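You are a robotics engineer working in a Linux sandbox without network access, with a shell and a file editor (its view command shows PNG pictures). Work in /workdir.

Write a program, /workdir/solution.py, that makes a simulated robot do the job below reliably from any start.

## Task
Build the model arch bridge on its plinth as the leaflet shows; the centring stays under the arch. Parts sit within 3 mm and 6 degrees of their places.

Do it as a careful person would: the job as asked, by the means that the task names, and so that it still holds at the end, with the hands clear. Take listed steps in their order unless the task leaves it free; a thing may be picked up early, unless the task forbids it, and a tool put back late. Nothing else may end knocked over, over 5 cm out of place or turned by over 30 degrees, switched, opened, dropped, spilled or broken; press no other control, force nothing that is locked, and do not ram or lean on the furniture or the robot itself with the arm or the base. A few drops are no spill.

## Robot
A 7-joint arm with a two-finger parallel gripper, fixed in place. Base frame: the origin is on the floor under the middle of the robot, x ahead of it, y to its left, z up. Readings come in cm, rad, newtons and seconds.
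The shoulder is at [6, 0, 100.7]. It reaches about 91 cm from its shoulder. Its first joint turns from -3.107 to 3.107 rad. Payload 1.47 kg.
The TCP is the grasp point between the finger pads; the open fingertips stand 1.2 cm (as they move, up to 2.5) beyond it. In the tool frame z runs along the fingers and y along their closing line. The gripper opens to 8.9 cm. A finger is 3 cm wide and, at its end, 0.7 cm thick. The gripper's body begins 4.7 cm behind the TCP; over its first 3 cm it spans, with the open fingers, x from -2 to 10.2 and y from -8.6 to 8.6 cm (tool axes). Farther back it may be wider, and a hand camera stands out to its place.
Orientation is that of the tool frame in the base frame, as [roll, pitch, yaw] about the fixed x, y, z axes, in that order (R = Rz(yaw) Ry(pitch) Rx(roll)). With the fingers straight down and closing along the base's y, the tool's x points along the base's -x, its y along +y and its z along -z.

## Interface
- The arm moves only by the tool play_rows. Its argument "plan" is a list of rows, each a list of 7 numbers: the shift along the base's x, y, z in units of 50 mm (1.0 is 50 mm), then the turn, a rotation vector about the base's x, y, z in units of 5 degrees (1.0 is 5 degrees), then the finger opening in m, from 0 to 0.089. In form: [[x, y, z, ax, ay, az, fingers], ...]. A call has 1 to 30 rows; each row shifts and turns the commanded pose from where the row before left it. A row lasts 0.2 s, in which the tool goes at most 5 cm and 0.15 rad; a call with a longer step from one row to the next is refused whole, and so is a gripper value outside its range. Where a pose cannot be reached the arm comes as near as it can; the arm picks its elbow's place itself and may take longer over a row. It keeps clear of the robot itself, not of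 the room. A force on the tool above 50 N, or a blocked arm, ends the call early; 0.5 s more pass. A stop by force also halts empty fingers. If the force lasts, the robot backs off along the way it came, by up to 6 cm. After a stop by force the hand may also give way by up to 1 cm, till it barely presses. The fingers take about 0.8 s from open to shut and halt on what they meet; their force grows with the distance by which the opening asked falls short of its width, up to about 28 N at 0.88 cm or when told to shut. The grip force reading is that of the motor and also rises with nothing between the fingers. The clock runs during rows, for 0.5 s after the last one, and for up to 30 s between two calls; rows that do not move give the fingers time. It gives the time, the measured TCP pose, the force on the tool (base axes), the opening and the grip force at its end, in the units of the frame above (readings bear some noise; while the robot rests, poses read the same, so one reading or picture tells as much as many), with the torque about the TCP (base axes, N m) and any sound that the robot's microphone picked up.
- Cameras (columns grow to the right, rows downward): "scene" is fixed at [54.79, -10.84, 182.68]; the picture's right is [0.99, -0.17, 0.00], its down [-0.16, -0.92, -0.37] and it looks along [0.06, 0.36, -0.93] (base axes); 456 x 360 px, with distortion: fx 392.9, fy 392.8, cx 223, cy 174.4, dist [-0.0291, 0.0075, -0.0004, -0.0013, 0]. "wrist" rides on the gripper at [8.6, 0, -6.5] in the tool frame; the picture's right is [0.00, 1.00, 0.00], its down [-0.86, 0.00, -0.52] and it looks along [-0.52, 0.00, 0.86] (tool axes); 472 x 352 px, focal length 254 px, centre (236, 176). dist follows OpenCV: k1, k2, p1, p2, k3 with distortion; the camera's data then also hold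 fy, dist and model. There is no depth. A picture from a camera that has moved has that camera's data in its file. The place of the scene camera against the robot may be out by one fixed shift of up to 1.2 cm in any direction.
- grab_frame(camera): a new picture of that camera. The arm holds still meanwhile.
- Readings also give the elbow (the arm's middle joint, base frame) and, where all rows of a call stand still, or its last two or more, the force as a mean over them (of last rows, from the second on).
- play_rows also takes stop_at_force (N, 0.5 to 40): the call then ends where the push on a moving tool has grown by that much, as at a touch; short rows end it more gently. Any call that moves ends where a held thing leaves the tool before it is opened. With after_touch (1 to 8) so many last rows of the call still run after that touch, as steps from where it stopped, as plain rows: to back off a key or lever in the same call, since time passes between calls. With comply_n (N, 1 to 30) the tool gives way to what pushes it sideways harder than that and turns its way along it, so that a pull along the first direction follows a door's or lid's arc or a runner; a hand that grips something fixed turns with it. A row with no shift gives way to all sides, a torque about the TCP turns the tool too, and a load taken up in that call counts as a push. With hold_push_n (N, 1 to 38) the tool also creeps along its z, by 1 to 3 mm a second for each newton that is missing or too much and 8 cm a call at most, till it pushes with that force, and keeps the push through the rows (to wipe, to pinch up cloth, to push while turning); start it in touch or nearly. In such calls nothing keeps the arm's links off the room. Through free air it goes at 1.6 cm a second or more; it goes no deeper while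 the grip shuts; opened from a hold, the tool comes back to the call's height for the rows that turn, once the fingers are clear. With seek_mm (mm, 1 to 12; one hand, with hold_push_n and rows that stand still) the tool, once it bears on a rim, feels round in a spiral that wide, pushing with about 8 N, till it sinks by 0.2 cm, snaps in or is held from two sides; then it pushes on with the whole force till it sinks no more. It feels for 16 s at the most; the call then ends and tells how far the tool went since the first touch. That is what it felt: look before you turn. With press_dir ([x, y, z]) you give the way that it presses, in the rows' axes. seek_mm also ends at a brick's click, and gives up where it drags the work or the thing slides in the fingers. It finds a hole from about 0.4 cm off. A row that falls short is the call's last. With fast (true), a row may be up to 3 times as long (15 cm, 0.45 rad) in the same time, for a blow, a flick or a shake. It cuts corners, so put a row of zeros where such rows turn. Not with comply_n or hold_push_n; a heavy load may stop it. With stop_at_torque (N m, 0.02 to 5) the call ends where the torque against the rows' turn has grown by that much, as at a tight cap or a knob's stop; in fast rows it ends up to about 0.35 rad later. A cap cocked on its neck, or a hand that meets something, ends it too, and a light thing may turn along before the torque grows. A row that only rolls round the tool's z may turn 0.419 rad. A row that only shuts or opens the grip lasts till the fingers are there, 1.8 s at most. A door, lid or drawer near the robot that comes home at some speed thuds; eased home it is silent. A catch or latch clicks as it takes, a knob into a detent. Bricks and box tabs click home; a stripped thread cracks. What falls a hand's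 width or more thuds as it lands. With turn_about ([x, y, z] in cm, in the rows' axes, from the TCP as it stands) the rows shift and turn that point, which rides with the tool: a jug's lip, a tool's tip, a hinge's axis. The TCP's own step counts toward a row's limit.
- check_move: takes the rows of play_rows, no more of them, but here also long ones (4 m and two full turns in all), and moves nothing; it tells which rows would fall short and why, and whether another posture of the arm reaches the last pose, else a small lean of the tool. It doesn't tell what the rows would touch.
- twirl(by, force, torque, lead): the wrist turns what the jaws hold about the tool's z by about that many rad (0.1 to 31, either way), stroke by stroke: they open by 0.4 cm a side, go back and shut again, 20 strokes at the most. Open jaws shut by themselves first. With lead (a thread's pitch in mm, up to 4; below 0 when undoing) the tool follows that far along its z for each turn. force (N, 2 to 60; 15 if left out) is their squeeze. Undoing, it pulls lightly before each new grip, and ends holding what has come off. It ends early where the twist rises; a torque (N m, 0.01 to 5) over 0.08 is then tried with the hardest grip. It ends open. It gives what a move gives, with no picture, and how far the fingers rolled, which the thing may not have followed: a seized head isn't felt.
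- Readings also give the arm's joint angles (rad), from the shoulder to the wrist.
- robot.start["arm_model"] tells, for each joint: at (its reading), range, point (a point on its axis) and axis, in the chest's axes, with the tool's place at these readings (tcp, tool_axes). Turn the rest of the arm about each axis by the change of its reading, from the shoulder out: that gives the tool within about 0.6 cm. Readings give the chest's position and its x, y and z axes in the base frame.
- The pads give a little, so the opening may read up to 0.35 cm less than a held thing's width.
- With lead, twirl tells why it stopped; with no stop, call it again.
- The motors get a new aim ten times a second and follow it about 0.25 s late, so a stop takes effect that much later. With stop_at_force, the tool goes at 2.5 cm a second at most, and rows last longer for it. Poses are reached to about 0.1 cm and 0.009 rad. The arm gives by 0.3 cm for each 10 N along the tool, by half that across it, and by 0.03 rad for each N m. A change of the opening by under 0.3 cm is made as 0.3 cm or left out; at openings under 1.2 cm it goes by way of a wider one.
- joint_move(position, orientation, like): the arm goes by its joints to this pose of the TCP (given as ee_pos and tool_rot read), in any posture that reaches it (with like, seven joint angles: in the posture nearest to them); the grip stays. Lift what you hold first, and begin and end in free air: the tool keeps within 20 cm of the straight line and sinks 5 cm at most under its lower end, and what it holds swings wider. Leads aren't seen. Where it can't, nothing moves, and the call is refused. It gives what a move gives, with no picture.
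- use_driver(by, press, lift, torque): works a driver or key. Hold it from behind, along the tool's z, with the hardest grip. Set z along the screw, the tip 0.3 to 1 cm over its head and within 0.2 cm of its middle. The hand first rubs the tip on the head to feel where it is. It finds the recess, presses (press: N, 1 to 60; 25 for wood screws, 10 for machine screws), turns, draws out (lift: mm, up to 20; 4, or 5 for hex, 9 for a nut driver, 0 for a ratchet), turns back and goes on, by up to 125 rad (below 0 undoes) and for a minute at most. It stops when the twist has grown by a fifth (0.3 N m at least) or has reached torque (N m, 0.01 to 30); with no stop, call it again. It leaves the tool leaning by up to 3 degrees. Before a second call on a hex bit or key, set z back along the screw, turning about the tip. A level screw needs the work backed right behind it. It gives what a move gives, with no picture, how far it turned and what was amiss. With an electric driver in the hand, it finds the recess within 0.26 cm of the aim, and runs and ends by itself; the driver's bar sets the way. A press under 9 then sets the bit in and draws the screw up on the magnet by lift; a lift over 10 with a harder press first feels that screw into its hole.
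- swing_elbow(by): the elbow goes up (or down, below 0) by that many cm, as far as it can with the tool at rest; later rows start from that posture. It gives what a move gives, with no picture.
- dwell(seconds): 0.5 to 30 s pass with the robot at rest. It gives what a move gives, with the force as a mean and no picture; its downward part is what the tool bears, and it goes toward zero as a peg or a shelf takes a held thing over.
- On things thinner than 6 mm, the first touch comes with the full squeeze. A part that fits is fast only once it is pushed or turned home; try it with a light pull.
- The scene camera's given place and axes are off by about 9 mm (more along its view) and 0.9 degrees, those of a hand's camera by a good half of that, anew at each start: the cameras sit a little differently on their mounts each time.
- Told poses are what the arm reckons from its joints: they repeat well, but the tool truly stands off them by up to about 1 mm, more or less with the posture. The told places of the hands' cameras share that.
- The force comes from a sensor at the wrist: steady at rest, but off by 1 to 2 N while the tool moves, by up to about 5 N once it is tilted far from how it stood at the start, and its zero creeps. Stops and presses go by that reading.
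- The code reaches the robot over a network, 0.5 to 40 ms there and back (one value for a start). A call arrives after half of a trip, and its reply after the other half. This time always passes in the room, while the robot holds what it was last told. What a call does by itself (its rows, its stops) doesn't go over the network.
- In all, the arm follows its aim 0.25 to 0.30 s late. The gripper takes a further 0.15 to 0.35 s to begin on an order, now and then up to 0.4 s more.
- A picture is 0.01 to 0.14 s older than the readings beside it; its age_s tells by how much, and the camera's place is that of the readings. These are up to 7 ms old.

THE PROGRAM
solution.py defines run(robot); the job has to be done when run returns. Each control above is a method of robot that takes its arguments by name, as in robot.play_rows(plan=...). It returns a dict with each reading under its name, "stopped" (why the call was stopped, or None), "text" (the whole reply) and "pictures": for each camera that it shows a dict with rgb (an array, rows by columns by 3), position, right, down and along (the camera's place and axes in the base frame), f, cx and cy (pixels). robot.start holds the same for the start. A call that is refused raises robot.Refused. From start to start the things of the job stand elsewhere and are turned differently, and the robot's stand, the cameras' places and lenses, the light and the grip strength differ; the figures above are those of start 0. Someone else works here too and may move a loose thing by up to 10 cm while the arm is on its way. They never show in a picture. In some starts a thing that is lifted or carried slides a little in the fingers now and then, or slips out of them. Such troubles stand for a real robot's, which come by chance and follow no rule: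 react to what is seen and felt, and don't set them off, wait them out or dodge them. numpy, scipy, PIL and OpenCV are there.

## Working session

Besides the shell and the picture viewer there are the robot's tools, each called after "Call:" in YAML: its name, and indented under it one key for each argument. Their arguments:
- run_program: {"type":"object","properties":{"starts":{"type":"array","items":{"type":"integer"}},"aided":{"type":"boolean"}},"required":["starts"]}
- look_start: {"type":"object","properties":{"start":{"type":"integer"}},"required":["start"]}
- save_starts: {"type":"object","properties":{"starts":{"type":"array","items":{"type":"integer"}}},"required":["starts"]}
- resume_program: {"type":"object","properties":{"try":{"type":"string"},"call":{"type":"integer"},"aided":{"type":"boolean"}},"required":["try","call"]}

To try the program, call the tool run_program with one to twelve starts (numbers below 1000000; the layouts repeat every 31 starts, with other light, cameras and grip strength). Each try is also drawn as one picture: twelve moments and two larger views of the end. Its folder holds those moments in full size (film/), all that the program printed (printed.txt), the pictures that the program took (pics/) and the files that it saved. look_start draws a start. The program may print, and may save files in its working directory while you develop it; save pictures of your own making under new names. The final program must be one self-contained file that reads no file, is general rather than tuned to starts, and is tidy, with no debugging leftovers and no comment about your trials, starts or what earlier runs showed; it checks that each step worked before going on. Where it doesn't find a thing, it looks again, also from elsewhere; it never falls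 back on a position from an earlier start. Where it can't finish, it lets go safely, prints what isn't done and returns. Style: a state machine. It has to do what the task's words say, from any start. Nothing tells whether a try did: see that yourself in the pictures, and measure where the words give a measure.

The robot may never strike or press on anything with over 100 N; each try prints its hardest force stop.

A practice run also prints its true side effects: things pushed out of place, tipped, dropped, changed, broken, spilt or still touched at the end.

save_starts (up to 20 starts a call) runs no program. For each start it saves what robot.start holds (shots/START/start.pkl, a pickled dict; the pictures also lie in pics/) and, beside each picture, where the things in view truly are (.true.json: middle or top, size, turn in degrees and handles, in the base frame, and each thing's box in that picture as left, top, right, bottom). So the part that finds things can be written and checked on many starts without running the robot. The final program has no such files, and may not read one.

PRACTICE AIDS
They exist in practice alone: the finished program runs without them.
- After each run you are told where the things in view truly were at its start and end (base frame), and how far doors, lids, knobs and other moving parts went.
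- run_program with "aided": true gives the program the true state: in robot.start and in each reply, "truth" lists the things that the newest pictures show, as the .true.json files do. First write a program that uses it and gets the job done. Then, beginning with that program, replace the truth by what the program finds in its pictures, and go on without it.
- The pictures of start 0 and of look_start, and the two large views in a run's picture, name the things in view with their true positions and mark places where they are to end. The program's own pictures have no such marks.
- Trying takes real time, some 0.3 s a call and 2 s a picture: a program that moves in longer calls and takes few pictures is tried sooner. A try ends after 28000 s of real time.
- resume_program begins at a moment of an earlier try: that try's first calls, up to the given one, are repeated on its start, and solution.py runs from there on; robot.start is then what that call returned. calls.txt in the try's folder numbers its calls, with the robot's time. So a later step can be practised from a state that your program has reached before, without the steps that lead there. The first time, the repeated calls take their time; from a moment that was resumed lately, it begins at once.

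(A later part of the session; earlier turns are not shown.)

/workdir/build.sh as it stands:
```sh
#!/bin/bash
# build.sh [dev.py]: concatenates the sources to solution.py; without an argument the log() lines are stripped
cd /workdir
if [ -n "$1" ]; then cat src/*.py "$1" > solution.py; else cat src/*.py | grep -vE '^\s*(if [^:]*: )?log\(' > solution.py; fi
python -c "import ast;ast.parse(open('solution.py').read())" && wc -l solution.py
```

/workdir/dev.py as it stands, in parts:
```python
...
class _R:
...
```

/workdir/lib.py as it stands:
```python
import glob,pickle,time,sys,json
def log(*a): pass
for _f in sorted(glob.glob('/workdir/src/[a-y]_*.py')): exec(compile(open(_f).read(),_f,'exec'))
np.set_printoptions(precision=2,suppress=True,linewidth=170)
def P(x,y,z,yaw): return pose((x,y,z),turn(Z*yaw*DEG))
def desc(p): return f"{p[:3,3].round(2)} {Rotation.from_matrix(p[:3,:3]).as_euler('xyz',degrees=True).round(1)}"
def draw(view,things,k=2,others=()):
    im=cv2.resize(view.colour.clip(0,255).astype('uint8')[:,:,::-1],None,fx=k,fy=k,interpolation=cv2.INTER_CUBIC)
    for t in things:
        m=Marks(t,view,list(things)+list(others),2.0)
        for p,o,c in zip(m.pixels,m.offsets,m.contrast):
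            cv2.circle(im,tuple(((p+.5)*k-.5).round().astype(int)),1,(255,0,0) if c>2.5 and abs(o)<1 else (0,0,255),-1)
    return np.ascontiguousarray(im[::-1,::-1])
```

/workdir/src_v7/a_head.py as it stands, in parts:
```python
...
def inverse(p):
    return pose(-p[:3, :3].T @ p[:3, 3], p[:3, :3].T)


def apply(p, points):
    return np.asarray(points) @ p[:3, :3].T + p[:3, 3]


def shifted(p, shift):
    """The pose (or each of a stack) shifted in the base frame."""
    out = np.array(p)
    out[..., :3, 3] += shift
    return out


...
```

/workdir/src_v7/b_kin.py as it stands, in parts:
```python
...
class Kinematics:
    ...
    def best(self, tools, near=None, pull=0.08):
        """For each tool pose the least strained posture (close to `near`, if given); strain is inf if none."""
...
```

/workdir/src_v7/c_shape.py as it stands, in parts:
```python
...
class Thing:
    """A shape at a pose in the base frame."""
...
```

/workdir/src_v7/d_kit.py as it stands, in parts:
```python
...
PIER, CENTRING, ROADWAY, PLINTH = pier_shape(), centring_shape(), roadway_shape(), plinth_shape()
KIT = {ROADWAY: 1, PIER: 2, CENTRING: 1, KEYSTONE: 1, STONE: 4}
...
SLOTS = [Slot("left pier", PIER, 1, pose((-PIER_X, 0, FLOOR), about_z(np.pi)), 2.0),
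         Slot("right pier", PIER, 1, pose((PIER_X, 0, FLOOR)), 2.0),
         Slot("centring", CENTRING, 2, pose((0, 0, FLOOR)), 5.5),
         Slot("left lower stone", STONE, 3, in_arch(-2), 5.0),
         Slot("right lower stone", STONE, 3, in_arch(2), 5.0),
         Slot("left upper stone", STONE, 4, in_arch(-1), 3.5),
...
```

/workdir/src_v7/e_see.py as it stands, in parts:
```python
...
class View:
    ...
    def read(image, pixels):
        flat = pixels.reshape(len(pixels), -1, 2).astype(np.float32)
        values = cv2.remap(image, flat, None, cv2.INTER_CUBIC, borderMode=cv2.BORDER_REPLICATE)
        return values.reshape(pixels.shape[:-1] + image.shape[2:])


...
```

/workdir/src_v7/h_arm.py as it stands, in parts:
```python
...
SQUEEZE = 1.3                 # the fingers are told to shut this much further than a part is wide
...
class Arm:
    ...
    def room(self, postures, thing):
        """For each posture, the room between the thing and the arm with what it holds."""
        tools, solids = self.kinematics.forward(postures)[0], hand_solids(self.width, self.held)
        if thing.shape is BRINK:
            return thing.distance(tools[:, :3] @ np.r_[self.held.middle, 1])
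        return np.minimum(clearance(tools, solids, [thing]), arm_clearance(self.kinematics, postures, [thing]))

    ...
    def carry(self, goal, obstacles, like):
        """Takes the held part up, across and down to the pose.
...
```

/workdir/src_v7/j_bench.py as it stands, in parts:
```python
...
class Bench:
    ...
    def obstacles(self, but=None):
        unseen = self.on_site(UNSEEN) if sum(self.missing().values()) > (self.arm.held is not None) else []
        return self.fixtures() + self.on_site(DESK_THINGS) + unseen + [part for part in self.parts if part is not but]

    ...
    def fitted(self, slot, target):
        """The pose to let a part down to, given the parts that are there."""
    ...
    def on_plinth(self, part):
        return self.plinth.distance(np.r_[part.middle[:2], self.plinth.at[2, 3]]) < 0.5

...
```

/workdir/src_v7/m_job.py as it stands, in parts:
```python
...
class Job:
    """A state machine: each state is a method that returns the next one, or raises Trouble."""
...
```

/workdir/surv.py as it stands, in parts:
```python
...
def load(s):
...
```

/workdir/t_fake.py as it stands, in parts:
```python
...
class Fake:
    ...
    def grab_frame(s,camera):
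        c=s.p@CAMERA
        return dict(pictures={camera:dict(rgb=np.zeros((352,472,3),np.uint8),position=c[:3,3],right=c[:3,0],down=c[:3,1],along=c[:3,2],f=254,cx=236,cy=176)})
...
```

```bash
cd /workdir && cat dev.py && cat rec.py && cat judge.py
```

```text
# ======== development logging
import time,pickle,os,traceback
np.set_printoptions(precision=3,suppress=True,linewidth=200)
_L=open('log.txt','w'); _S={'n':0,'job':None,'truth':{}, 'rec':[], 't0':time.time()}
_N={'bridge pier':PIER,'arch centring':CENTRING,'arch stone':STONE,'keystone':KEYSTONE,'roadway':ROADWAY}
def _f(a):
    j=_S['job']
    if isinstance(a,Thing):
        p=inverse(j.bench.site)@a.at
        tr=[t for t in _S.get('last',[]) if _N.get(t['name']) is a.shape]
        e=min([a.middle-t['centre'] for t in tr],key=norm) if tr else None
        return f"{a.shape.name} mid{apply(p,a.shape.middle).round(2)} rpy{Rotation.from_matrix(p[:3,:3]).as_euler('xyz',degrees=True).round(1)}"+(f" err{e.round(2)}" if e is not None else '')
    if isinstance(a,View):
        _S['n']+=1
        _S['rec'].append(dict(pic=j.arm.last_picture,g=j.arm.width,site=j.bench.site,plinth=j.bench.plinth.at,mount=j.arm.mount.correction,parts=[(p.shape.name,p.at) for p in j.bench.parts],held=j.arm.held and (j.arm.held.shape.name,j.arm.held.at),truth=_S.get('last')))
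        c=inverse(j.bench.site)@a.camera
        return f"#{_S['n']-1} call{_S.get('calls')} cam{c[:3,3].round(1)}"
    if isinstance(a,Move):
        def td(tool):
            z=(inverse(j.bench.site)@tool)[:3]; return f"z{z[:,2].round(2)} x{z[:,0].round(1)} tcp{z[:,3].round(1)}"
        return f"{_f(a.part)} -> {a.slot.name if a.slot else _f(Thing(a.part.shape,a.target))} kind {a.grip.kinds[0]} open {a.opening:.1f} | {'ASKEW ' if a.askew else ''}{td(a.part.at@a.tool)} | {td(a.target@a.grip.tools[0])}"
    if isinstance(a,Bench):
        o=[]
        for s in SLOTS:
            c=[p for p in a.parts if p.shape is s.shape and s.miss(a.plinth,p)[0]<1.5]
            if c: o.append(f"{s.name}{((c[0].middle-apply(s.nearest(a.plinth,c[0].at),s.shape.middle))@a.site[:3,:3]*10).round(1)}{s.miss(a.plinth,c[0])[1]/DEG:.1f}")
        return ' '.join(o)
    if isinstance(a,(float,np.floating)): return f"{a:.3f}"
    if isinstance(a,list): return str(np.array(a).round(2).tolist()) if a and not isinstance(a[0],str) else str(a)
    return str(a).replace('np.float64','')[:150]
def log(*a):
    if a[0].startswith('  not arr') and 'as much as' in str(a[1]): return
    _L.write(' '.join(map(_f,a))+(f" [real {time.time()-_S['t0']:.0f} cpu {time.process_time():.0f} call {_S.get('calls')}]" if a[0]=='STATE' else '')+'\n'); _L.flush()
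class _R:
    def __init__(s,r): s.r=r; _S['calls']=0
    def __getattr__(s,k):
        v=getattr(s.r,k)
        if k in('start','Refused'): return v
        def call(**kw):
            o=v(**kw); _S['calls']+=1
            if o.get('time_s',0)>1900: raise RuntimeError('dev time cap')
            if o.get('truth') and k=='grab_frame': _S['last']=o['truth']
            if (o.get('stopped') and 'as much as was asked' not in o['stopped']) or o.get('sound') or 'thud' in o.get('text',''): log('   call',_S['calls'],k,(o.get('stopped') or '')[:60],o.get('sound'),[l for l in o.get('text','').split('\n') if 'thud' in l])
            return o
        return call
def _judge(robot,job):
    if not robot.start.get('truth'): return
    T={}
    for r in _S['rec'][-3:]:
        for t in r['truth'] or []: T[(t['name'],tuple(t.get('centre',())))]=t
    T=list(T.values()); pl=[t for t in T if t['name']=='bridge plinth'][0]
    yaw=pl['yaw']*DEG; yaw+=np.pi*(np.cos(yaw-np.arctan2(job.bench.site[1,0],job.bench.site[0,0]))<0)
    site=pose(np.r_[pl['centre'][:2],81.5],about_z(yaw)); out=[]; worst=0
    for s in SLOTS:
        w=apply(s.ways[0],s.shape.middle)
        c=[((apply(inverse(site),t['centre'])-w)*10,t) for t in T if _N.get(t['name']) is s.shape]
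        e,t=min(c,key=lambda e:norm(e[0])) if c else (np.full(3,99.),None)
        worst=max(worst,norm(e)); out.append(f"{s.name}{e.round(1)}"+(f"y{t['yaw']:.0f}t{t['tilt']}" if t else ''))
    log('JUDGE',f'worst {worst:.1f}'); _L.write(' '.join(out)+'\n'); _L.flush()
_MODEL={'at': [1.50011, -0.65258, -0.83217, 1.81392, -0.47421, 1.77517, -2.46563], 'range': [[-3.05433, 3.05433], [-2.02458, 2.05949], [-3.05433, 3.05433], [-0.05236, 3.15905], [-3.05433, 3.05433], [-1.65806, 3.10669], [-3.05433, 3.05433]], 'point': [[6.0, 0.0, 0.0], [6.0, 0.0, 0.0], [4.74, -17.75, 23.28], [8.81, -15.22, 25.42], [36.06, 2.11, 39.21], [36.06, 2.11, 39.21], [41.99, 6.91, 29.53]], 'axis': [[0.0, 0.0, 1.0], [-0.9975, 0.0707, 0.0], [-0.0429, -0.6058, 0.7945], [-0.6301, 0.6335, 0.449], [0.7629, 0.613, 0.2057], [-0.6268, 0.7792, 0.0024], [0.0007, 0.0036, -1.0]], 'slides': [False, False, False, False, False, False, False], 'tcp': [42.0, 6.96, 14.55], 'tool_axes': [[-1.0, -0.0014, -0.0007], [-0.0014, 1.0, 0.0036], [0.0007, 0.0036, -1.0]]}
def run(robot):
    if 'arm_model' not in robot.start: robot.start['arm_model']=_MODEL
    if 'scene' not in robot.start.get('pictures',{}):
        o=robot.grab_frame(camera='scene'); robot.start['pictures']=o['pictures']; robot.start['truth']=o.get('truth')
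    _S['job']=job=Job(_R(robot))
    try: job.run()
    except Exception: traceback.print_exc(); _L.write(traceback.format_exc()); _L.flush()
    try: _judge(robot,job)
    except Exception: _L.write(traceback.format_exc()); _L.flush()
    for r in _S['rec']:
        r['pic']=dict(r['pic']); r['pic']['rgb']=cv2.imencode('.png',np.asarray(r['pic']['rgb']))[1]
    pickle.dump(dict(rec=_S['rec'],start={k:v for k,v in robot.start.items() if k!='pictures'}),open('rec.pkl','wb'))
# rec.py <run dir> <idx...> : overlays what the program believed AFTER each picture (state at the next one) -> v/rec.png
from lib import *
NAMES={s.name:s for s in KIT}
def load_rec(d):
    r=pickle.load(open(f'/workdir/runs/{d}/rec.pkl','rb'))
    for x in r['rec']: x['pic']['rgb']=cv2.imdecode(x['pic']['rgb'],1)
    return r
def view_of(x):
    m=Mount(); m.correction=x['mount']; return View(x['pic'],x['g'],m)
def things_of(x,v):
    t=[Thing(NAMES[n],a) for n,a in x['parts']]+[Thing(PLINTH,x.get('plinth',x['site']))]
    if x['held']: t.append(Thing(NAMES[x['held'][0]],v.hand@x['held'][1]))
    return t
def sheet(ims,cols,out='v/rec.png'):
    while len(ims)%cols: ims.append(ims[0]*0)
    cv2.imwrite(out,np.vstack([np.hstack(ims[i:i+cols]) for i in range(0,len(ims),cols)]))
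if __name__=='__main__':
    r=load_rec(sys.argv[1])['rec']; ims=[]
    ids=[a for a in sys.argv[2:] if not a.startswith('-')]
    k=1.5 if len(ids)<=4 else 1
    for a in ids:
        i=int(a); v=view_of(r[i]); x=r[min(i+1,len(r)-1)] if '-n' in sys.argv else r[i]
        im=draw(v,[] if '-p' in sys.argv else things_of(x,v),k); cv2.putText(im,a,(5,20),0,.7,(0,255,255),2); ims.append(im)
    sheet(ims,2 if len(ims)<=4 else 3)
# end states typed from the replies: plinth xy yaw | piers | centring | stones | keystone | roadway
import numpy as np,sys,re
def judge(line):
    name,rest=line.split(':'); v=[np.array([float(x) for x in p.split()]) for p in rest.split('|')]
    pl=v[0]; a=np.radians(pl[2]); R=np.array([[np.cos(a),np.sin(a),0],[-np.sin(a),np.cos(a),0],[0,0,1]])
    want=np.array([(s*x,0,z) for x,z in((10,88.0),(0,85.9),(6.48,87.53),(3.56,89.65),(0,90.6),(0,93.4)) for s in(-1,1)])
    P=np.concatenate(v[1:]).reshape(-1,3); L=(P-[pl[0],pl[1],0])@R.T
    e=np.linalg.norm(L[:,None]-want,axis=2); print(name,len(P),'parts, distinct places',len(set(e.argmin(1))),'worst mm',round(10*e.min(1).max(),1))
for l in open(sys.argv[1]):
    if l.strip(): judge(l)
```

```bash
cd /workdir && sed -n 112,330p runs/023_start500005/log.txt | cut -c1-260
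```

```text
MOVE pier mid[28.62 19.84  0.74] rpy[ 89.8   0.4 167.6] err[ 0.23 -0.07  0.02] -> pier mid[-24.    5.    2.2] rpy[90. -0. 90.] err[-20.19  27.79  -4.33] kind 241 open 8.9 | ASKEW z[-0.01  0.65 -0.76] x[-0.   0.8  0.6] tcp[27.7 14.5  2.6] | z[ 0.64  0.   -0.77]
STATE approach 146.300 [real 552 cpu 77 call 78]
  route 2 0 1.500
picture #19 call83 cam[27.6 10.  21.6]
  refit pier 0.939 [-0.04   0.075  0.014  0.018  0.018  0.002]
  part pier mid[28.54 19.86  0.74] rpy[ 90.   -0.5 167.6] err[0.19 0.   0.02] 0.900
picture #20 call86 cam[27.5 14.5 16.2]
  refit pier 0.964 [-0.02   0.024  0.058  0.001  0.012 -0.001]
  part pier mid[28.52 19.86  0.75] rpy[ 90.5  -0.7 167.6] err[0.17 0.02 0.03] 0.964
STATE take 178.300 [real 598 cpu 77 call 87]
  width 7.470 28.100 [-1.3 -0.6 -0.1]
picture #21 call91 cam[27.5 17.3 16.2]
  held [0.95, 0.95, 0.95, 0.95, 0.95, 0.34, 0.29, 0.31, 0.3, 0.2, 0.2, 0.31, 0.25, 0.25, 0.27, 0.25, 0.21, 0.31, 0.19, 0.22, 0.18, 0.21, 0.13, 0.26, 0.21, 0.17, 0.19, 0.19, 0.19, 0.17] [-0.077 -0.131  0.01  -0.012  0.004 -0.005]
STATE put_aside 182.500 [real 609 cpu 79 call 91]
  access [inf] [7.47]
best spot 9.439 4.652 209 126
  access [2.876] [9.27]
  carry 2.561 0.000 1.000
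  route 0 4 1.500
  route 0 4 0.700
  route 0 1 0.700
  route 0 0 0.500
TROUBLE no free way for the arm
STATE recover 182.500 [real 625 cpu 94 call 91]
STATE put_aside 206.500 [real 675 cpu 94 call 93]
best spot 9.744 4.652 209 126
  access [3.61] [9.27]
  carry 2.555 0.000 0.000
  route 0 4 1.500
  route 0 4 0.700
  route 0 1 0.700
  route 0 0 0.500
TROUBLE no free way for the arm
STATE recover 206.500 [real 697 cpu 108 call 93]
STATE put_aside 220.900 [real 726 cpu 108 call 94]
best spot 13.426 4.652 209 126
  access [2.876] [9.27]
  carry 2.561 0.000 1.000
  route 0 4 1.500
  route 0 4 0.700
  route 0 1 0.700
  route 0 0 0.500
TROUBLE no free way for the arm
STATE recover 220.900 [real 759 cpu 127 call 94]
STATE put_aside 241.400 [real 799 cpu 127 call 95]
best spot 13.744 4.652 209 126
  access [3.61] [9.27]
  carry 2.555 0.000 0.000
  route 0 4 1.500
  route 0 4 0.700
  route 0 1 0.700
  route 0 0 0.500
TROUBLE no free way for the arm
STATE recover 241.400 [real 816 cpu 140 call 95]
STATE put_aside 255.000 [real 842 cpu 140 call 96]
best spot 17.426 4.652 209 126
  access [2.876] [9.27]
  carry 2.561 0.000 1.000
  route 0 4 1.500
  route 0 4 0.700
  route 0 1 0.700
  route 0 0 0.500
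TROUBLE no free way for the arm
STATE recover 255.000 [real 856 cpu 154 call 96]
STATE put_aside 269.800 [real 884 cpu 154 call 97]
best spot 17.440 13.641 209 126
  access [2.907] [9.27]
  carry 2.555 0.000 0.000
  route 2 4 1.500
  gap -0.010
STATE release 287.200 [real 936 cpu 164 call 100]
STATE inspect 291.200 [real 942 cpu 164 call 102]
  route 2 0 1.500
picture #22 call106 cam[ 32.  -14.6  20.3]
  route 1 0 1.500
picture #23 call109 cam[28.3 -2.5 25.8]
  plinth 252.000 [0.97, 0.93] [ 0.01  -0.118 -0.    -0.     0.    -0.006]
  steady [-0.016 -0.006  0.017  0.     0.     0.   ] 0.918 196.000 [0.94 0.84]
  steady [-0.034 -0.016  0.001 -0.001  0.    -0.   ] 0.917 138.000 [0.9  0.95]
  refit keystone 0.877 [-0.119 -0.022  0.036  0.007  0.019  0.007]
  refit arch stone 0.978 [-0.069  0.024 -0.008  0.004  0.008  0.005]
  refit pier 0.920 [ 0.009  0.001 -0.005  0.001 -0.001  0.004]
  refit pier 0.952 [ 0.04  -0.162  0.036  0.002 -0.     0.001]
misses right pier[ 0.3 -0.   0.1]0.5
STATE choose 300.500 [real 958 cpu 165 call 109]
table ['left pier'] [[5.61]]
MOVE pier mid[24.14 -1.09  2.25] rpy[  89.9   -0.  -150. ] err[ 0.13 -0.14  0.05] -> left pier kind 146 open 5.1 | z[ 0.09 -0.15 -0.99] x[-0.5  0.9 -0.2] tcp[21.6  0.4  4.5] | z[ 0.01  0.98 -0.17] x[0.  0.2 1. ] tcp[-11.5  -2.3   9.1]
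STATE approach 300.500 [real 963 cpu 170 call 109]
  route 1 0 1.500
picture #24 call113 cam[15.9 10.  17.2]
  refit keystone 0.891 [ 0.087 -0.088 -0.07  -0.007 -0.013 -0.004]
  refit arch stone 0.947 [-0.057 -0.109 -0.127 -0.014 -0.004 -0.002]
  refit pier 0.839 [ 0.024 -0.019 -0.029 -0.006 -0.004 -0.005]
  refit pier 0.943 [ 0.062  0.108  0.017 -0.005 -0.005  0.003]
  part pier mid[24.09 -0.98  2.24] rpy[  90.1    0.3 -149.8] err[ 0.17 -0.03  0.04] 0.943
picture #25 call116 cam[16.1  9.5 13.2]
  refit keystone 0.837 [ 0.079 -0.109 -0.065 -0.008 -0.012  0.003]
  refit arch stone 0.918 [-0.099 -0.086 -0.111 -0.011 -0.007  0.002]
  refit pier 0.921 [-0.04   0.008 -0.033  0.003 -0.003 -0.001]
  part pier mid[24.07 -1.    2.23] rpy[  89.9    0.4 -149.9] err[ 0.14 -0.02  0.03] 0.921
STATE take 319.600 [real 991 cpu 170 call 117]
  width 4.080 28.100 [0.2 0.2 0.5]
picture #26 call121 cam[16.5  8.9 12.3]
  held [0.95] [ 0.03  -0.029  0.032  0.005 -0.003  0.003]
STATE line_up 323.800 [real 1002 cpu 171 call 121]
  access [2.798] [5.88]
  carry 4.618 2.000 3.500
  route 5 4 1.500
  refused 3 [ 0.136 -0.208  0.077  2.433  0.038  0.527 -0.972] [-0.328 -0.105  0.419  2.688 -0.896 -0.768  0.284]
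picture #27 call131 cam[-11.4 -11.6  20.9]
  steady [-0.054 -0.057  0.011 -0.002 -0.002  0.003] 0.673 139.000 [0.73 0.1 ]
  held [0.97] [-0.006  0.02  -0.056 -0.002 -0.01  -0.003]
picture #28 call134 cam[-11.4  -7.2  20.8]
  steady [-0.058 -0.06   0.01  -0.002 -0.002  0.003] 0.698 65.000 [0.72 0.  ]
  held [0.99] [ 0.013  0.01  -0.004 -0.001  0.001 -0.001]
  hover miss [-0.024  0.054 -0.018  0.003  0.005  0.004] [-0.017 -0.004 -0.004 -0.003 -0.004 -0.003]
STATE lower 344.100 [real 1053 cpu 171 call 135]
  corner -1 0.217
    in [-0.069 -1.059 -1.801]
    in [-0.21  -1.201 -2.101]
    in [-0.139 -1.13  -2.101]
    in [ 0.141 -0.14  -1.7  ]
  gap 0.123 [0.142 0.282 1.9  ] [-0.03 -0.09  0.03]
  pushed [0.989 0.709 1.5  ]
STATE release 360.400 [real 1096 cpu 171 call 145]
STATE inspect 364.300 [real 1103 cpu 171 call 147]
  route 0 0 1.500
  route 0 0 0.700
  route 0 0 0.500
  route 0 0 1.500
  route 0 0 0.700
  route 0 0 0.500
  route 0 0 1.500
  route 0 0 0.700
  route 0 0 0.500
  route 4 0 1.500
picture #29 call153 cam[-4.3 -9.1 28.1]
  route 1 0 1.500
picture #30 call156 cam[-5.3 -1.6 30.1]
  plinth 327.000 [0.5, 0.76, 0.9, 0.9, 0.62, 0.9, 0.9] [-1.198  0.018  0.     0.    -0.    -0.014]
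  steady [-0.007  0.014  0.024  0.001  0.    -0.   ] 0.682 352.000 [0.9  0.2  0.85]
  steady [ 0.005  0.016  0.02  -0.001  0.001 -0.001] 0.750 216.000 [0.91 0.4  0.04]
  refit roadway 0.817 [-0.244 -0.014 -0.204 -0.042  0.006  0.007]
  refit centring 0.928 [-0.025 -0.066  0.151 -0.003  0.015 -0.002]
  refit arch stone 0.919 [-0.023  0.042 -0.005  0.001 -0.005 -0.005]
  refit arch stone 0.865 [-0.107  0.096 -0.04   0.009  0.003 -0.007]
  refit pier 0.864 [ 0.009  0.002  0.004  0.001  0.001 -0.004]
  refit pier 0.320 [-0.002 -0.008  0.008  0.003 -0.003  0.001]
  route 1 0 1.500
picture #31 call159 cam[-9.2 -0.3 35.1]
  route 2 0 1.500
picture #32 call163 cam[-12.1 -14.7  31.6]
  route 2 0 1.500
picture #33 call167 cam[-23.6  -5.2  31.6]
  refit roadway 0.745 [-0.073 -0.031 -0.029 -0.017  0.003 -0.   ]
  refit centring 0.880 [ 0.003 -0.035 -0.022 -0.008  0.002 -0.002]
  refit arch stone 0.920 [ 0.018 -0.005  0.01  -0.003  0.001 -0.001]
  refit arch stone 0.815 [ 0.043 -0.026  0.023  0.002 -0.001 -0.001]
  refit pier 0.874 [ 0.014 -0.014 -0.002 -0.     0.    -0.007]
rivals pier 267 [0.88, 0.88, 0.7]
rivals pier 25 [0.88, 0.88, 0.88, 0.7]
found pier mid[-10.26   0.12   6.51] rpy[ -0.3  -0.1 179.3] err[ 0.13  0.01 -0.01]
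misses left pier[ 9.4 -0.4  0.1]0.4 right pier[ 0.5 -0.   0.1]0.3
STATE choose 397.500 [real 1169 cpu 184 call 167]
table ['left pier'] [[0.09]]
MOVE pier mid[-10.26   0.12   6.51] rpy[ -0.3  -0.1 179.3] err[ 0.13  0.01 -0.01] -> left pier kind 54 open 6.2 | z[-0.    0.01 -1.  ] x[-1.  0.  0.] tcp[-10.9   0.1  10.7] | z[ 0.  0. -1.] x[-1.  0. -0.] tcp[-11.8   0.2  10.6]
STATE approach 397.500 [real 1178 cpu 191 call 167]
  route 1 0 1.500
picture #34 call171 cam[-19.7  -0.1  28.1]
  refit roadway 0.786 [-0.009  0.006 -0.012  0.    -0.004  0.003]
  refit pier 0.849 [ 0.003 -0.001  0.01  -0.001  0.     0.   ]
  refit pier 0.994 [-0.057 -0.021  0.073 -0.008 -0.001  0.004]
  part pier mid[-10.32   0.09   6.57] rpy[ -0.1   0.3 179.5] err[0.08 0.03 0.05] 0.993
picture #35 call174 cam[-19.8   0.   21. ]
  refit roadway 0.860 [-0.056 -0.136 -0.204 -0.004 -0.004  0.006]
  refit pier 0.823 [ 0.004 -0.004  0.01   0.002  0.001 -0.   ]
  refit pier 0.989 [-0.024  0.026 -0.044  0.002  0.001  0.   ]
  part pier mid[-10.34   0.09   6.53] rpy[ -0.2   0.1 179.5] err[0.06 0.05 0.01] 0.989
STATE take 421.400 [real 1213 cpu 191 call 175]
  width 4.390 27.900 [0.2 0.4 0.6]
picture #36 call179 cam[-19.8   0.1  20. ]
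  held [0.97] [ 0.028  0.001 -0.016  0.001 -0.    -0.002]
STATE line_up 425.600 [real 1223 cpu 191 call 179]
  access [0.034] [6.19]
  carry 3.521 1.000 2.500
  route 1 4 1.500
picture #37 call184 cam[-20.4  -4.4  19. ]
  steady [ 0.053 -0.045 -0.123 -0.001 -0.     0.005] 0.884 126.000 [0.9  0.71]
  held [0.98] [-0.004  0.001 -0.012 -0.    -0.001  0.001]
picture #38 call187 cam[-20.3   0.1  19.2]
  steady [ 0.042 -0.047 -0.129 -0.001 -0.     0.003] 0.813 129.000 [0.81 0.87]
  held [0.96] [ 0.002  0.     0.003  0.     0.    -0.   ]
  hover miss [ 0.066  0.091 -0.008  0.    -0.001  0.003] [-0.045 -0.06   0.014 -0.     0.001 -0.002]
STATE lower 435.100 [real 1247 cpu 191 call 188]
  corner -1 0.098
    in [ 0.211  0.214 -1.1  ]
    in [ 0.357 -1.341 -1.301]
    in [ 0.281  0.285 -1.   ]
    in [ 0.141 -0.14  -0.9  ]
  gap -0.052 [ 0.001 -0.002  1.9  ] [ 0.02 -0.1   0.01]
  pushed [ 0.566  0.002 -0.1  ]
STATE release 452.200 [real 1290 cpu 192 call 198]
STATE inspect 456.200 [real 1296 cpu 192 call 200]
  route 1 0 1.500
picture #39 call203 cam[ -2.9 -13.5  24.6]
  route 1 0 1.500
picture #40 call206 cam[-6.6 -1.3 30.1]
  plinth 364.000 [0.57, 0.93] [-1.211  0.132  0.     0.    -0.    -0.021]
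  steady [ 0.004 -0.008 -0.029  0.    -0.001  0.   ] 0.927 363.000 [0.95 0.91 0.83]
  steady [ 0.008 -0.019 -0.022 -0.    -0.     0.001] 0.907 192.000 [0.9  0.93 0.  ]
  refit roadway 0.834 [-0.15  -0.058 -0.263 -0.034  0.006  0.011]
  refit centring 0.894 [-0.019  0.033 -0.085  0.001  0.012 -0.   ]
  refit arch stone 0.930 [ 0.081 -0.077  0.021  0.001 -0.002  0.007]
  refit arch stone 0.851 [-0.042 -0.061 -0.093  0.003  0.001 -0.001]
  refit pier 0.930 [-0.003  0.019  0.01   0.001 -0.     0.002]
misses left pier[-0.1  0.1  0.1]0.1 right pier[ 0.5 -0.   0.1]0.3
STATE choose 465.300 [real 1312 cpu 192 call 206]
table ['centring'] [[0.0]]
MOVE centring mid[-26.35  -4.55   3.16] rpy[  0.1  -0.1 -10.7] err[ 0.08  0.03 -0.07] -> centring kind 54 open 6.2 | z[ 0.  0. -1.] x[ 1.  -0.2  0. ] tcp[-26.4  -4.6   4.9] | z[ 0.  0. -1.] x[ 1. -0.  0.] tcp[-1.2  0.1  6.1]
```

```bash
cd /workdir && cat ends021.txt | cut -c1-100 && sed -n 115,150p runs/023_start500005/calls.txt | cut -c1-220 && python rec.py 023_start500005 24 26 27 28
```

```text
500001: 61.1 25.0 -45 | 68.2 17.9 88.0 54.0 32.1 88.0 61.1 25.1 85.9 56.5 29.6 87.6 58.6 27.5 89.7 6
500002: 54.1 25.1 -45 | 61.2 18.0 88.0 47.0 32.2 88.0 54.2 25.1 85.9 58.7 20.5 87.6 49.7 29.7 87.5 5
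500003: 54.1 32.1 -45 | 47.0 39.2 88.0 61.2 25.0 88.0 54.1 32.2 85.9 51.6 34.7 89.7 58.7 27.6 87.5 4
500004: 57.5 21.5 -45 | 50.5 28.7 88.0 64.6 14.4 88.0 57.6 21.5 85.9 62.1 17.0 87.5 60.1 19.0 89.7 5
500005: 57.7 21.5 -45.5 | 64.7 14.3 88.0 50.7 28.7 88.0 57.8 21.5 85.9 53.2 26.1 87.5 62.3 16.9 87.6
500006: 57.6 21.5 -45 | 50.5 28.6 88.0 64.6 14.4 88.0 57.6 21.5 85.9 62.1 16.9 87.5 60.0 18.9 89.7 5
500007: 57.7 28.7 -45 | 64.7 21.5 88.0 50.6 35.8 88.0 57.7 28.7 85.9 62.2 24.1 87.5 55.2 31.3 89.6 5
500008: 54.1 32.2 -45 | 61.2 25.1 88.0 47.1 39.3 88.0 54.1 32.2 85.9 58.7 27.6 87.5 51.7 34.8 89.7 5
500009: 57.8 21.6 -45 | 64.9 14.5 88.0 50.6 28.7 88.0 57.8 21.6 85.9 62.4 17.0 87.5 60.3 19.1 89.7 5
500010: 57.5 21.5 -45 | 50.5 28.7 88.0 64.6 14.4 88.0 57.5 21.6 85.9 53.0 26.2 87.5 62.1 17.0 87.5 6
500011: 57.6 21.5 -45 | 50.5 28.7 88.0 64.7 14.4 88.0 57.6 21.5 85.9 53.0 26.1 87.5 60.1 19.0 89.6 5
500012: 57.5 28.5 -45.5 | 64.6 21.4 88.0 50.5 35.7 88.0 57.6 28.5 85.9 62.1 23.9 87.6 60.1 26.0 89.7
115 316.0 s dwell
116 316.1 s grab_frame
117 319.6 s play_rows
118 321.2 s play_rows
119 322.8 s play_rows
120 323.8 s dwell
121 323.8 s grab_frame
122 325.1 s play_rows
123 327.0 s joint_move
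124 328.1 s joint_move
125 329.7 s joint_move
126 331.4 s joint_move
127 333.5 s joint_move
128 336.6 s joint_move
129 338.6 s play_rows
130 339.6 s dwell
131 339.6 s grab_frame
132 342.1 s play_rows
133 343.2 s dwell
134 343.2 s grab_frame
135 344.1 s play_rows
136 345.1 s dwell
137 346.4 s play_rows
138 348.0 s play_rows
139 350.9 s play_rows
140 351.8 s play_rows
141 353.2 s play_rows
142 355.6 s play_rows
143 357.4 s play_rows
144 359.0 s play_rows
145 360.4 s play_rows
146 361.8 s play_rows
147 364.3 s play_rows
148 370.9 s joint_move
149 373.8 s joint_move
150 375.2 s joint_move
```

View /workdir/v/rec.png

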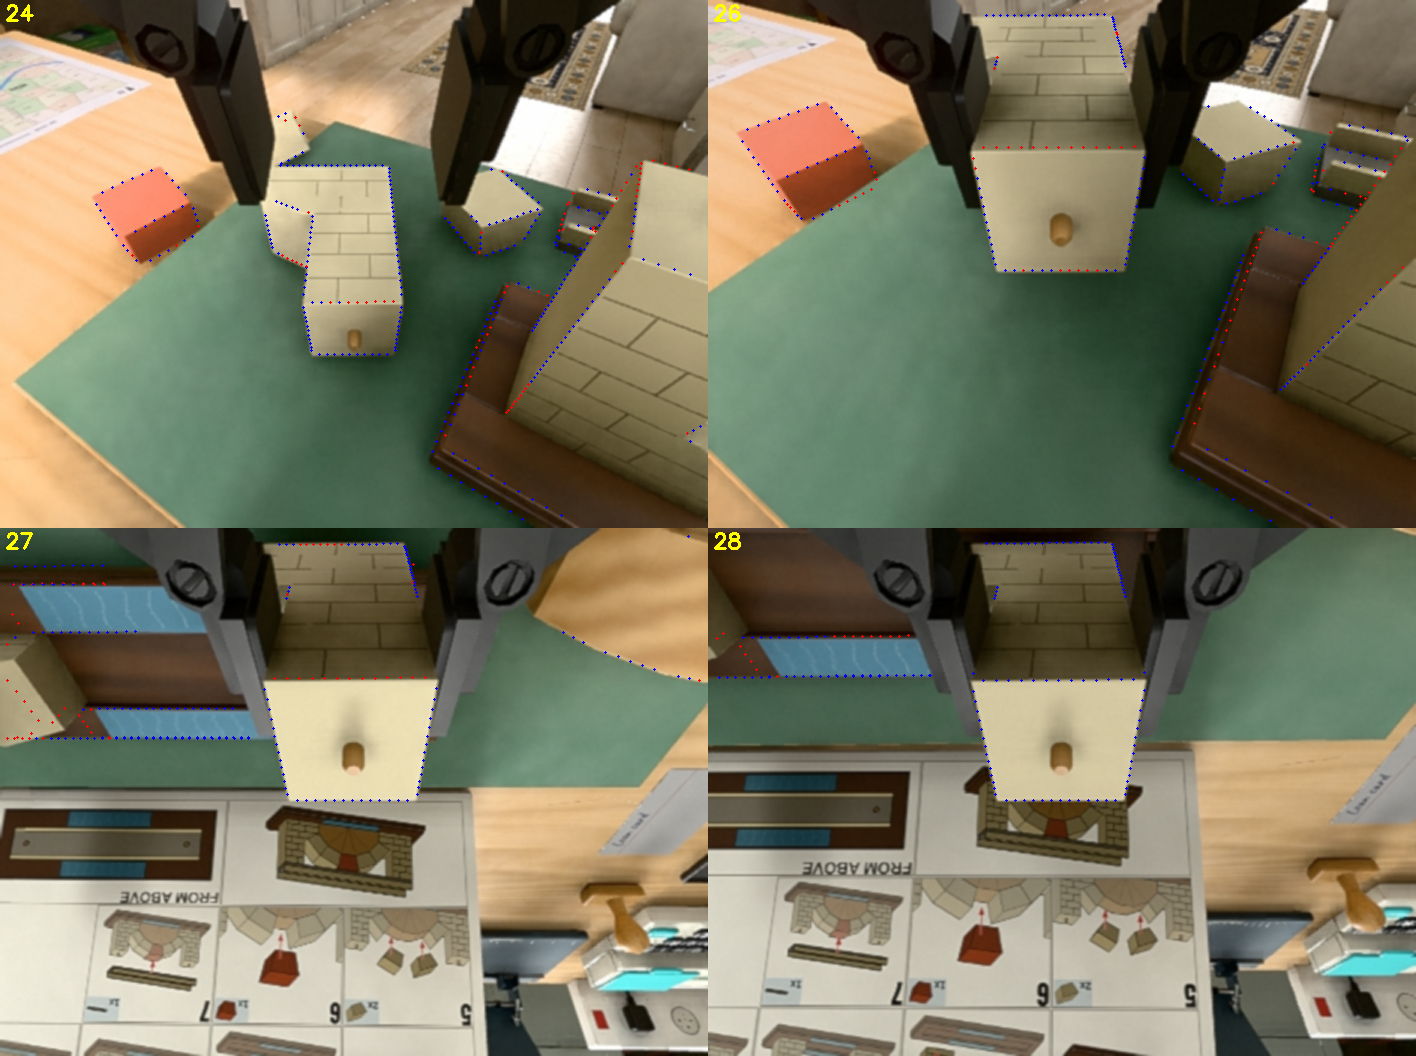

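```bash
cd /workdir && cat t_state.py && cat src/b_kin.py && cat src/d_kit.py | sed -n 1,129p
```

```text
# t_state.py <run> <idx>: a Job on the fake in a recorded state
import lib,t_fake
from lib import *
def state(run,i):
    r=pickle.load(open(f'/workdir/runs/{run}/rec.pkl','rb')); x=r['rec'][i]
    f=t_fake.Fake(r['start']); job=f.job=Job(f); b=job.bench
    b.site=x['site']; b.plinth.at=x['plinth']; b.parts=[Thing(t_fake.NAMES[n],a) for n,a in x['parts']]
    return job
def layout(run,i):
    r=pickle.load(open(f'/workdir/runs/{run}/rec.pkl','rb')); x=r['rec'][i]
    return dict(start=r['start'],site=x['site'],parts=x['parts'])


# ---------------------------------------------------------------- the arm's kinematics

def about_y(angle):
    c, s, out = np.cos(angle), np.sin(angle), np.zeros(np.shape(angle) + (3, 3))
    out[..., 0, 0], out[..., 0, 2], out[..., 1, 1], out[..., 2, 0], out[..., 2, 2] = c, s, 1, -s, c
    return out


def about_z(angle):
    c, s, out = np.cos(angle), np.sin(angle), np.zeros(np.shape(angle) + (3, 3))
    out[..., 0, 0], out[..., 0, 1], out[..., 1, 0], out[..., 1, 1], out[..., 2, 2] = c, -s, s, c, 1
    return out


class Kinematics:
    """Closed-form kinematics of the arm, whose joints turn about z, y, z, y, z, y, z when it stands upright."""

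    def __init__(self, start):
        model = start["arm_model"]
        points = np.vstack([model["point"], model["tcp"]])
        axes = unit(np.array(model["axis"], float))
        for i, angle in enumerate(model["at"]):
            back = turn(-axes[i] * angle)
            points[i + 1:] = (points[i + 1:] - points[i]) @ back.T + points[i]
            axes[i + 1:] = axes[i + 1:] @ back.T
        points[:, 1] = 0
        self.shoulder = np.array(start["chest position"]) + points[1]
        self.upper, self.fore, self.hand = points[3] - points[1], points[5] - points[3], points[7] - points[5]
        self.low, self.high = np.array(model["range"]).T

    def forward(self, q):
        """Tool poses, elbows and wrists for a stack of joint angles."""
        q = np.atleast_2d(q).T
        upper = about_z(q[0]) @ about_y(q[1]) @ about_z(q[2])
        fore = upper @ about_y(q[3])
        hand = fore @ about_z(q[4]) @ about_y(q[5])
        elbow = self.shoulder + upper @ self.upper
        wrist = elbow + fore @ self.fore
        tool = np.tile(np.eye(4), (q.shape[1], 1, 1))
        tool[:, :3, :3], tool[:, :3, 3] = hand @ about_z(q[6] + np.pi), wrist + hand @ self.hand
        return tool, elbow, wrist

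    def postures(self, tools, steps=96):
        """All postures for a stack of tool poses: the index of the pose, the joint angles and their strain."""
        last = np.linspace(self.low[6] + 0.06, self.high[6] - 0.06, steps)
        hand = tools[:, None, :3, :3] @ about_z(-last - np.pi)
        reach = tools[:, None, :3, 3] - hand @ self.hand - self.shoulder
        a, b = norm(self.upper), norm(self.fore)
        which, k = np.nonzero((norm(reach) < a + b - 0.03) & (norm(reach) > 22))
        hand, reach, last = hand[which, k], reach[which, k], last[k]
        straight = np.arctan2(self.upper[0], self.upper[2]) - np.arctan2(self.fore[0], self.fore[2])
        bend = straight + np.arccos((norm(reach) ** 2 - a * a - b * b) / (2 * a * b))
        line = unit(self.upper + about_y(bend) @ self.fore)
        across = np.cross(Y, line)
        roll_axis = about_y(bend)[:, :, 2]
        u = unit(reach)
        e1 = unit(np.cross(np.cross(Z, u), u))
        e2 = np.cross(u, e1)
        pitch_axis = hand[:, :, 1]
        c1, c2 = np.sum(e1 * pitch_axis, 1), np.sum(e2 * pitch_axis, 1)
        ratio = -np.sum(roll_axis * line, 1) * np.sum(u * pitch_axis, 1) / (
            np.sum(roll_axis * across, 1) * np.hypot(c1, c2) + 1e-12)
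        ok = np.tile(np.flatnonzero(np.abs(ratio) < 1), 2)
        swivel = wrapped(np.arctan2(c2, c1)[ok] + np.repeat([1, -1], len(ok) // 2) * np.arccos(ratio[ok]))
        ok, swivel = ok[np.abs(swivel) < 1.75], swivel[np.abs(swivel) < 1.75]
        down = np.cos(swivel)[:, None] * e1[ok] + np.sin(swivel)[:, None] * e2[ok]
        own = np.stack([across[ok], np.broadcast_to(Y, (len(ok), 3)), line[ok]], 1)
        upper = np.stack([down, np.cross(u[ok], down), u[ok]], 2) @ own
        wrist = (upper @ about_y(bend[ok])).transpose(0, 2, 1) @ hand[ok]
        q = np.stack([np.arctan2(upper[:, 1, 2], upper[:, 0, 2]), np.arccos(np.clip(upper[:, 2, 2], -1, 1)),
                      np.arctan2(upper[:, 2, 1], -upper[:, 2, 0]), bend[ok],
                      np.arctan2(-wrist[:, 0, 1], wrist[:, 1, 1]), np.arctan2(-wrist[:, 2, 0], wrist[:, 2, 2]),
                      last[ok]], 1)
        mirrored = q * [1, -1, 1, 1, 1, 1, 1] + [np.pi, 0, np.pi, 0, 0, 0, 0]
        mirrored[:, [0, 2]] = wrapped(mirrored[:, [0, 2]])
        q, which, swivel = np.vstack([q, mirrored]), np.tile(which[ok], 2), np.tile(swivel, 2)
        room = np.minimum(q - self.low, self.high - q)
        strain = (0.6 * swivel ** 2 + 0.12 * q[:, 4] ** 2 + 0.1 * q[:, 2] ** 2
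                  + 6 * np.sum(np.maximum(0.5 - room, 0) ** 2, 1) + 6 * np.maximum(straight + 0.6 - q[:, 3], 0) ** 2)
        ok = room.min(1) > 0.05
        return which[ok], q[ok], strain[ok]

    def best(self, tools, near=None, pull=0.08):
        """For each tool pose the least strained posture (close to `near`, if given); strain is inf if none."""
        tools = np.reshape(tools, (-1, 4, 4))
        angles, strains = np.zeros((len(tools), 7)), np.full(len(tools), np.inf)
        for first in range(0, len(tools), 500):
            which, q, strain = self.postures(tools[first:first + 500], 96 if len(tools) > 20 else 600)
            rank = strain if near is None else strain + pull * np.sum((q - near) ** 2, 1)
            order = np.argsort(-rank)
            angles[first + which[order]], strains[first + which[order]] = q[order], strain[order]
        return angles, strains


# ---------------------------------------------------------------- the kit

HALF = 2.2                    # half the width of every part
WEDGE = 24 * DEG              # the angle that one stone spans
INNER, OUTER, KEY_OUTER = 7.5, 10.3, 10.8
FLOOR = 1.2                   # the floor of the plinth's pocket, over the board
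RAIL = 1.7                    # the top of the rails round that pocket
ARCH_CENTRE = -1.0            # over the pocket's floor
PIER_TOP, PEG_TOP, PEG_X = 9.8, 10.6, 11.5
PIER_X = 10.0                 # from the middle of the bridge to a pier's origin
DESK = -1.5                   # the desk's top, over the board
BOARD_X, BOARD_Y = (-34.0, 34.0), (-17.5, 11.5)
WATER_X, WATER_Y = 6.04, (2.41, 4.71)
PALE, WOODEN, RED = (-0.06, 0.36), (0.1, 0.52), (0.4, 1.3)


def on_arch(radius, angle):
    return radius * np.sin(angle), ARCH_CENTRE + radius * np.cos(angle)


def stone_shape(name, outer, redness):
    """The origin is the middle of the narrow face, on which the stone stands."""
    low, high = INNER * np.sin(WEDGE / 2), outer * np.sin(WEDGE / 2)
    height = (outer - INNER) * np.cos(WEDGE / 2)
    outline = [(-low, 0), (low, 0), (high, height), (-high, height)]
    return Shape(name, [slab(outline, HALF)], slab_edges(outline, HALF), redness)


def pier_shape():
    """The origin is the middle of the foot; the seat for the arch faces -x."""
    nose, seat = (np.subtract(on_arch(r, 2.5 * WEDGE), (PIER_X, 0)) for r in (INNER, OUTER))
    inside, outside = seat[0] + 0.5, -nose[0]
    outline = [(nose[0], 0), (outside, 0), (outside, PIER_TOP), (inside, PIER_TOP), (inside, seat[1]), seat, nose]
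    peg = PEG_X - PIER_X
    solids = [box((inside, outside), (-HALF, HALF), (0, PIER_TOP)),
              slab([outline[0], (inside + 1, 0), (inside + 1, seat[1]), seat, nose], HALF),
              box((peg - 0.3, peg + 0.3), (-0.3, 0.3), (PIER_TOP - 1, PEG_TOP))]
    return Shape("pier", solids, distinct(slab_edges(outline, HALF)), PALE)


def centring_shape():
    right = [(6.45, 0), (6.45, 2.78), on_arch(INNER, 1.5 * WEDGE), on_arch(INNER, 0.5 * WEDGE)]
    outline = right + [(-x, z) for x, z in right[::-1]]
    return Shape("centring", [slab(outline, HALF)], distinct(slab_edges(outline, HALF)), WOODEN)


def roadway_shape():
    ends, deck = (-13.5, 13.5), 0.7
    boxes = [(ends, (-HALF, HALF), (0, deck)), (ends, (-HALF, -1.7), (deck, 1.9)), (ends, (1.7, HALF), (deck, 1.9))]
    edges = [edge for sizes in boxes for edge in box_edges(*sizes)]
    for x in (-PEG_X, PEG_X):
        edges += drawn_edges(ring(x, deck, 0.35, 8))
    return Shape("roadway", [box(*sizes) for sizes in boxes], edges, PALE)


def plinth_shape():
    def frame(x, ys, z):
        return [(-x, ys[0], z), (x, ys[0], z), (x, ys[1], z), (-x, ys[1], z)]

    edges = [e for e in box_edges((-15.46, 15.46), (-4.97, 4.97), (0, FLOOR)) if e[0][2] + e[1][2] == 0]
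    edges += drawn_edges(frame(15.28, (-4.74, 4.74), RAIL))
    solids = [box((-15.4, 15.4), (-4.9, 4.9), (0, FLOOR))]
    for side in (-1, 1):
        edges += drawn_edges(frame(WATER_X, np.multiply(WATER_Y, side), RAIL))
        solids += [box((-15.2, 15.2), (2.28 * side, 4.7 * side), (0, RAIL)),
                   box((13.58 * side, 15.2 * side), (-4.7, 4.7), (0, RAIL))]
    return Shape("plinth", solids, edges)


def distinct(edges):
    """Without the shallow creases, which hardly show."""
    return [edge for edge in edges if np.dot(edge[2], edge[3]) < 0.8]


def plain(name, *solids):
    """A shape that is kept clear of, but not looked for."""
    return Shape(name, list(solids), drawn_edges(solids[0].corners[:2]))


STONE, KEYSTONE = stone_shape("arch stone", OUTER, PALE), stone_shape("keystone", KEY_OUTER, RED)
PIER, CENTRING, ROADWAY, PLINTH = pier_shape(), centring_shape(), roadway_shape(), plinth_shape()
KIT = {ROADWAY: 1, PIER: 2, CENTRING: 1, KEYSTONE: 1, STONE: 4}
BOARD = plain("board", box(BOARD_X, BOARD_Y, (-9, 0)))
DESK_TOP = plain("desk", box((-150, 150), (-22, 90), (-9, DESK)))
DESK_THINGS = plain("things on the desk", box((-150, -49), (-22, 90), (DESK, 2)), box((51, 150), (-22, 90), (DESK, 3)),
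                    box((-150, 150), (30, 90), (DESK, 8)), box((-150, 150), (38, 90), (DESK, 22)))
LEAFLETS = [plain("leaflet", Solid([(x, y, z) for x in (-half, half)         # as it is, and less what may be brushed
                                    for y, z in ((12.0, DESK), (32, DESK), (20.6, 25.2), (22, 25.2))]))
            for half in (21, 20.2, 19.4)]
LEAFLET = LEAFLETS[0]
BRINK = plain("room where a falling part would miss the desk", box((-150, 150), (-150, -14.5), (-90, 90)))
UNSEEN = plain("room where parts may stand", box((-48, 48), (-22, 26), (DESK, 11)))
UNSURE = plain("room where anything may stand", box((-70, 70), (-25, 90), (DESK, 17)),
               box((-28, 28), (6, 90), (DESK, 32)))


class Slot:
    """A part's place in the plinth's frame, the leaflet's step that fills it, and the height to line up at."""

    def __init__(self, name, shape, step, at, hover):
        self.name, self.shape, self.step, self.hover = name, shape, step, hover
        self.ways = [at] if shape is PIER else [at, at @ pose(rotation=about_z(np.pi))]

    def nearest(self, plinth, at):
        """Of the ways round that the part fits, the pose nearest to `at`."""
        return min((plinth.at @ way for way in self.ways), key=lambda way: norm(difference(at, way)[3:]))

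    def miss(self, plinth, thing):
        """How far the thing's middle lies from the place (cm), and how far it is turned (rad)."""
        way = self.nearest(plinth, thing.at)
        return norm(apply(way, self.shape.middle) - thing.middle), norm(difference(thing.at, way)[3:])


def in_arch(wedges):
    x, z = on_arch(INNER * np.cos(WEDGE / 2), wedges * WEDGE)
    return pose((x, 0, FLOOR + z), about_y(wedges * WEDGE))


SLOTS = [Slot("left pier", PIER, 1, pose((-PIER_X, 0, FLOOR), about_z(np.pi)), 2.0),
         Slot("right pier", PIER, 1, pose((PIER_X, 0, FLOOR)), 2.0),
         Slot("centring", CENTRING, 2, pose((0, 0, FLOOR)), 5.5),
         Slot("left lower stone", STONE, 3, in_arch(-2), 5.0),
         Slot("right lower stone", STONE, 3, in_arch(2), 5.0),
         Slot("left upper stone", STONE, 4, in_arch(-1), 3.5),
         Slot("right upper stone", STONE, 4, in_arch(1), 3.5),
         Slot("keystone", KEYSTONE, 5, in_arch(0), 4.0),
         Slot("roadway", ROADWAY, 6, pose((0, 0, FLOOR + PIER_TOP)), 2.5)]
```

```bash
cd /workdir && cat > exp7.py <<'EOF'

# ---- experiment: the carry of run 023 / 500005 with the truth after each leg
def run(robot):
    r=pickle.load(open('/workdir/runs/023_start500005/rec.pkl','rb')) if os.path.exists('/workdir/runs/023_start500005/rec.pkl') else None
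    x=_X
    robot.start['arm_model']=_MODEL
    _S['job']=job=Job(_R(robot)); b=job.bench; arm=job.arm
    names={s.name:s for s in KIT}
    b.site=np.array(x['site']); b.plinth.at=np.array(x['plinth']); b.parts=[Thing(names[n],np.array(a)) for n,a in x['parts']]
    arm.mount.correction=np.array(x['mount']); arm.held=Thing(PIER,np.array(x['held'])); arm.opening=4.08-SQUEEZE
    def truth():
        o=robot.grab_frame(camera='scene')
        return [np.round(t['centre'],2).tolist() for t in o['truth'] if t['name']=='bridge plinth']
    swing=arm.swing
    def sw(angles,halvings=3):
        j0=arm.joints; t0=arm.reading['time_s']
        swing(angles,halvings)
        rooms=[round(float(arm.room(j0+np.linspace(0,1,60)[:,None]*(angles-j0),p).min()),2) for p in b.parts if b.on_plinth(p)]
        print(halvings,j0.round(2),'->',np.round(angles,2),'off',np.abs(arm.joints-angles).max().round(3),'dt',round(arm.reading['time_s']-t0,1),'tcp',apply(inverse(b.site),arm.aim[:3,3]).round(1),rooms,truth())
    arm.swing=sw
    print(truth())
    slot=SLOTS[0]; target=b.fitted(slot,b.plinth.at@slot.ways[0]); held=arm.held
    hover=shifted(target,slot.hover*Z)
    posture=arm.kinematics.best(target@inverse(held.at),arm.joints)[0][0]
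    beside=shifted(hover@inverse(held.at),-4.5*b.plinth.at[:3,1])
    arm.carry(beside,b.obstacles(),posture)
    print(truth())
EOF
python - <<'EOF'
import pickle,numpy as np
r=pickle.load(open('/workdir/runs/023_start500005/rec.pkl','rb')); x=r['rec'][27]
d=dict(site=x['site'].tolist(),plinth=x['plinth'].tolist(),parts=[(n,a.tolist()) for n,a in x['parts']],mount=x['mount'].tolist(),held=x['held'][1].tolist())
s=open('/workdir/exp7.py').read().replace("    r=pickle.load(open('/workdir/runs/023_start500005/rec.pkl','rb')) if os.path.exists('/workdir/runs/023_start500005/rec.pkl') else None\n","")
open('/workdir/exp7b.py','w').write(open('/workdir/dev.py').read()+'\n_X='+repr(d)+'\n'+s)
EOF
./build.sh exp7b.py
```

```text
2154 solution.py
```

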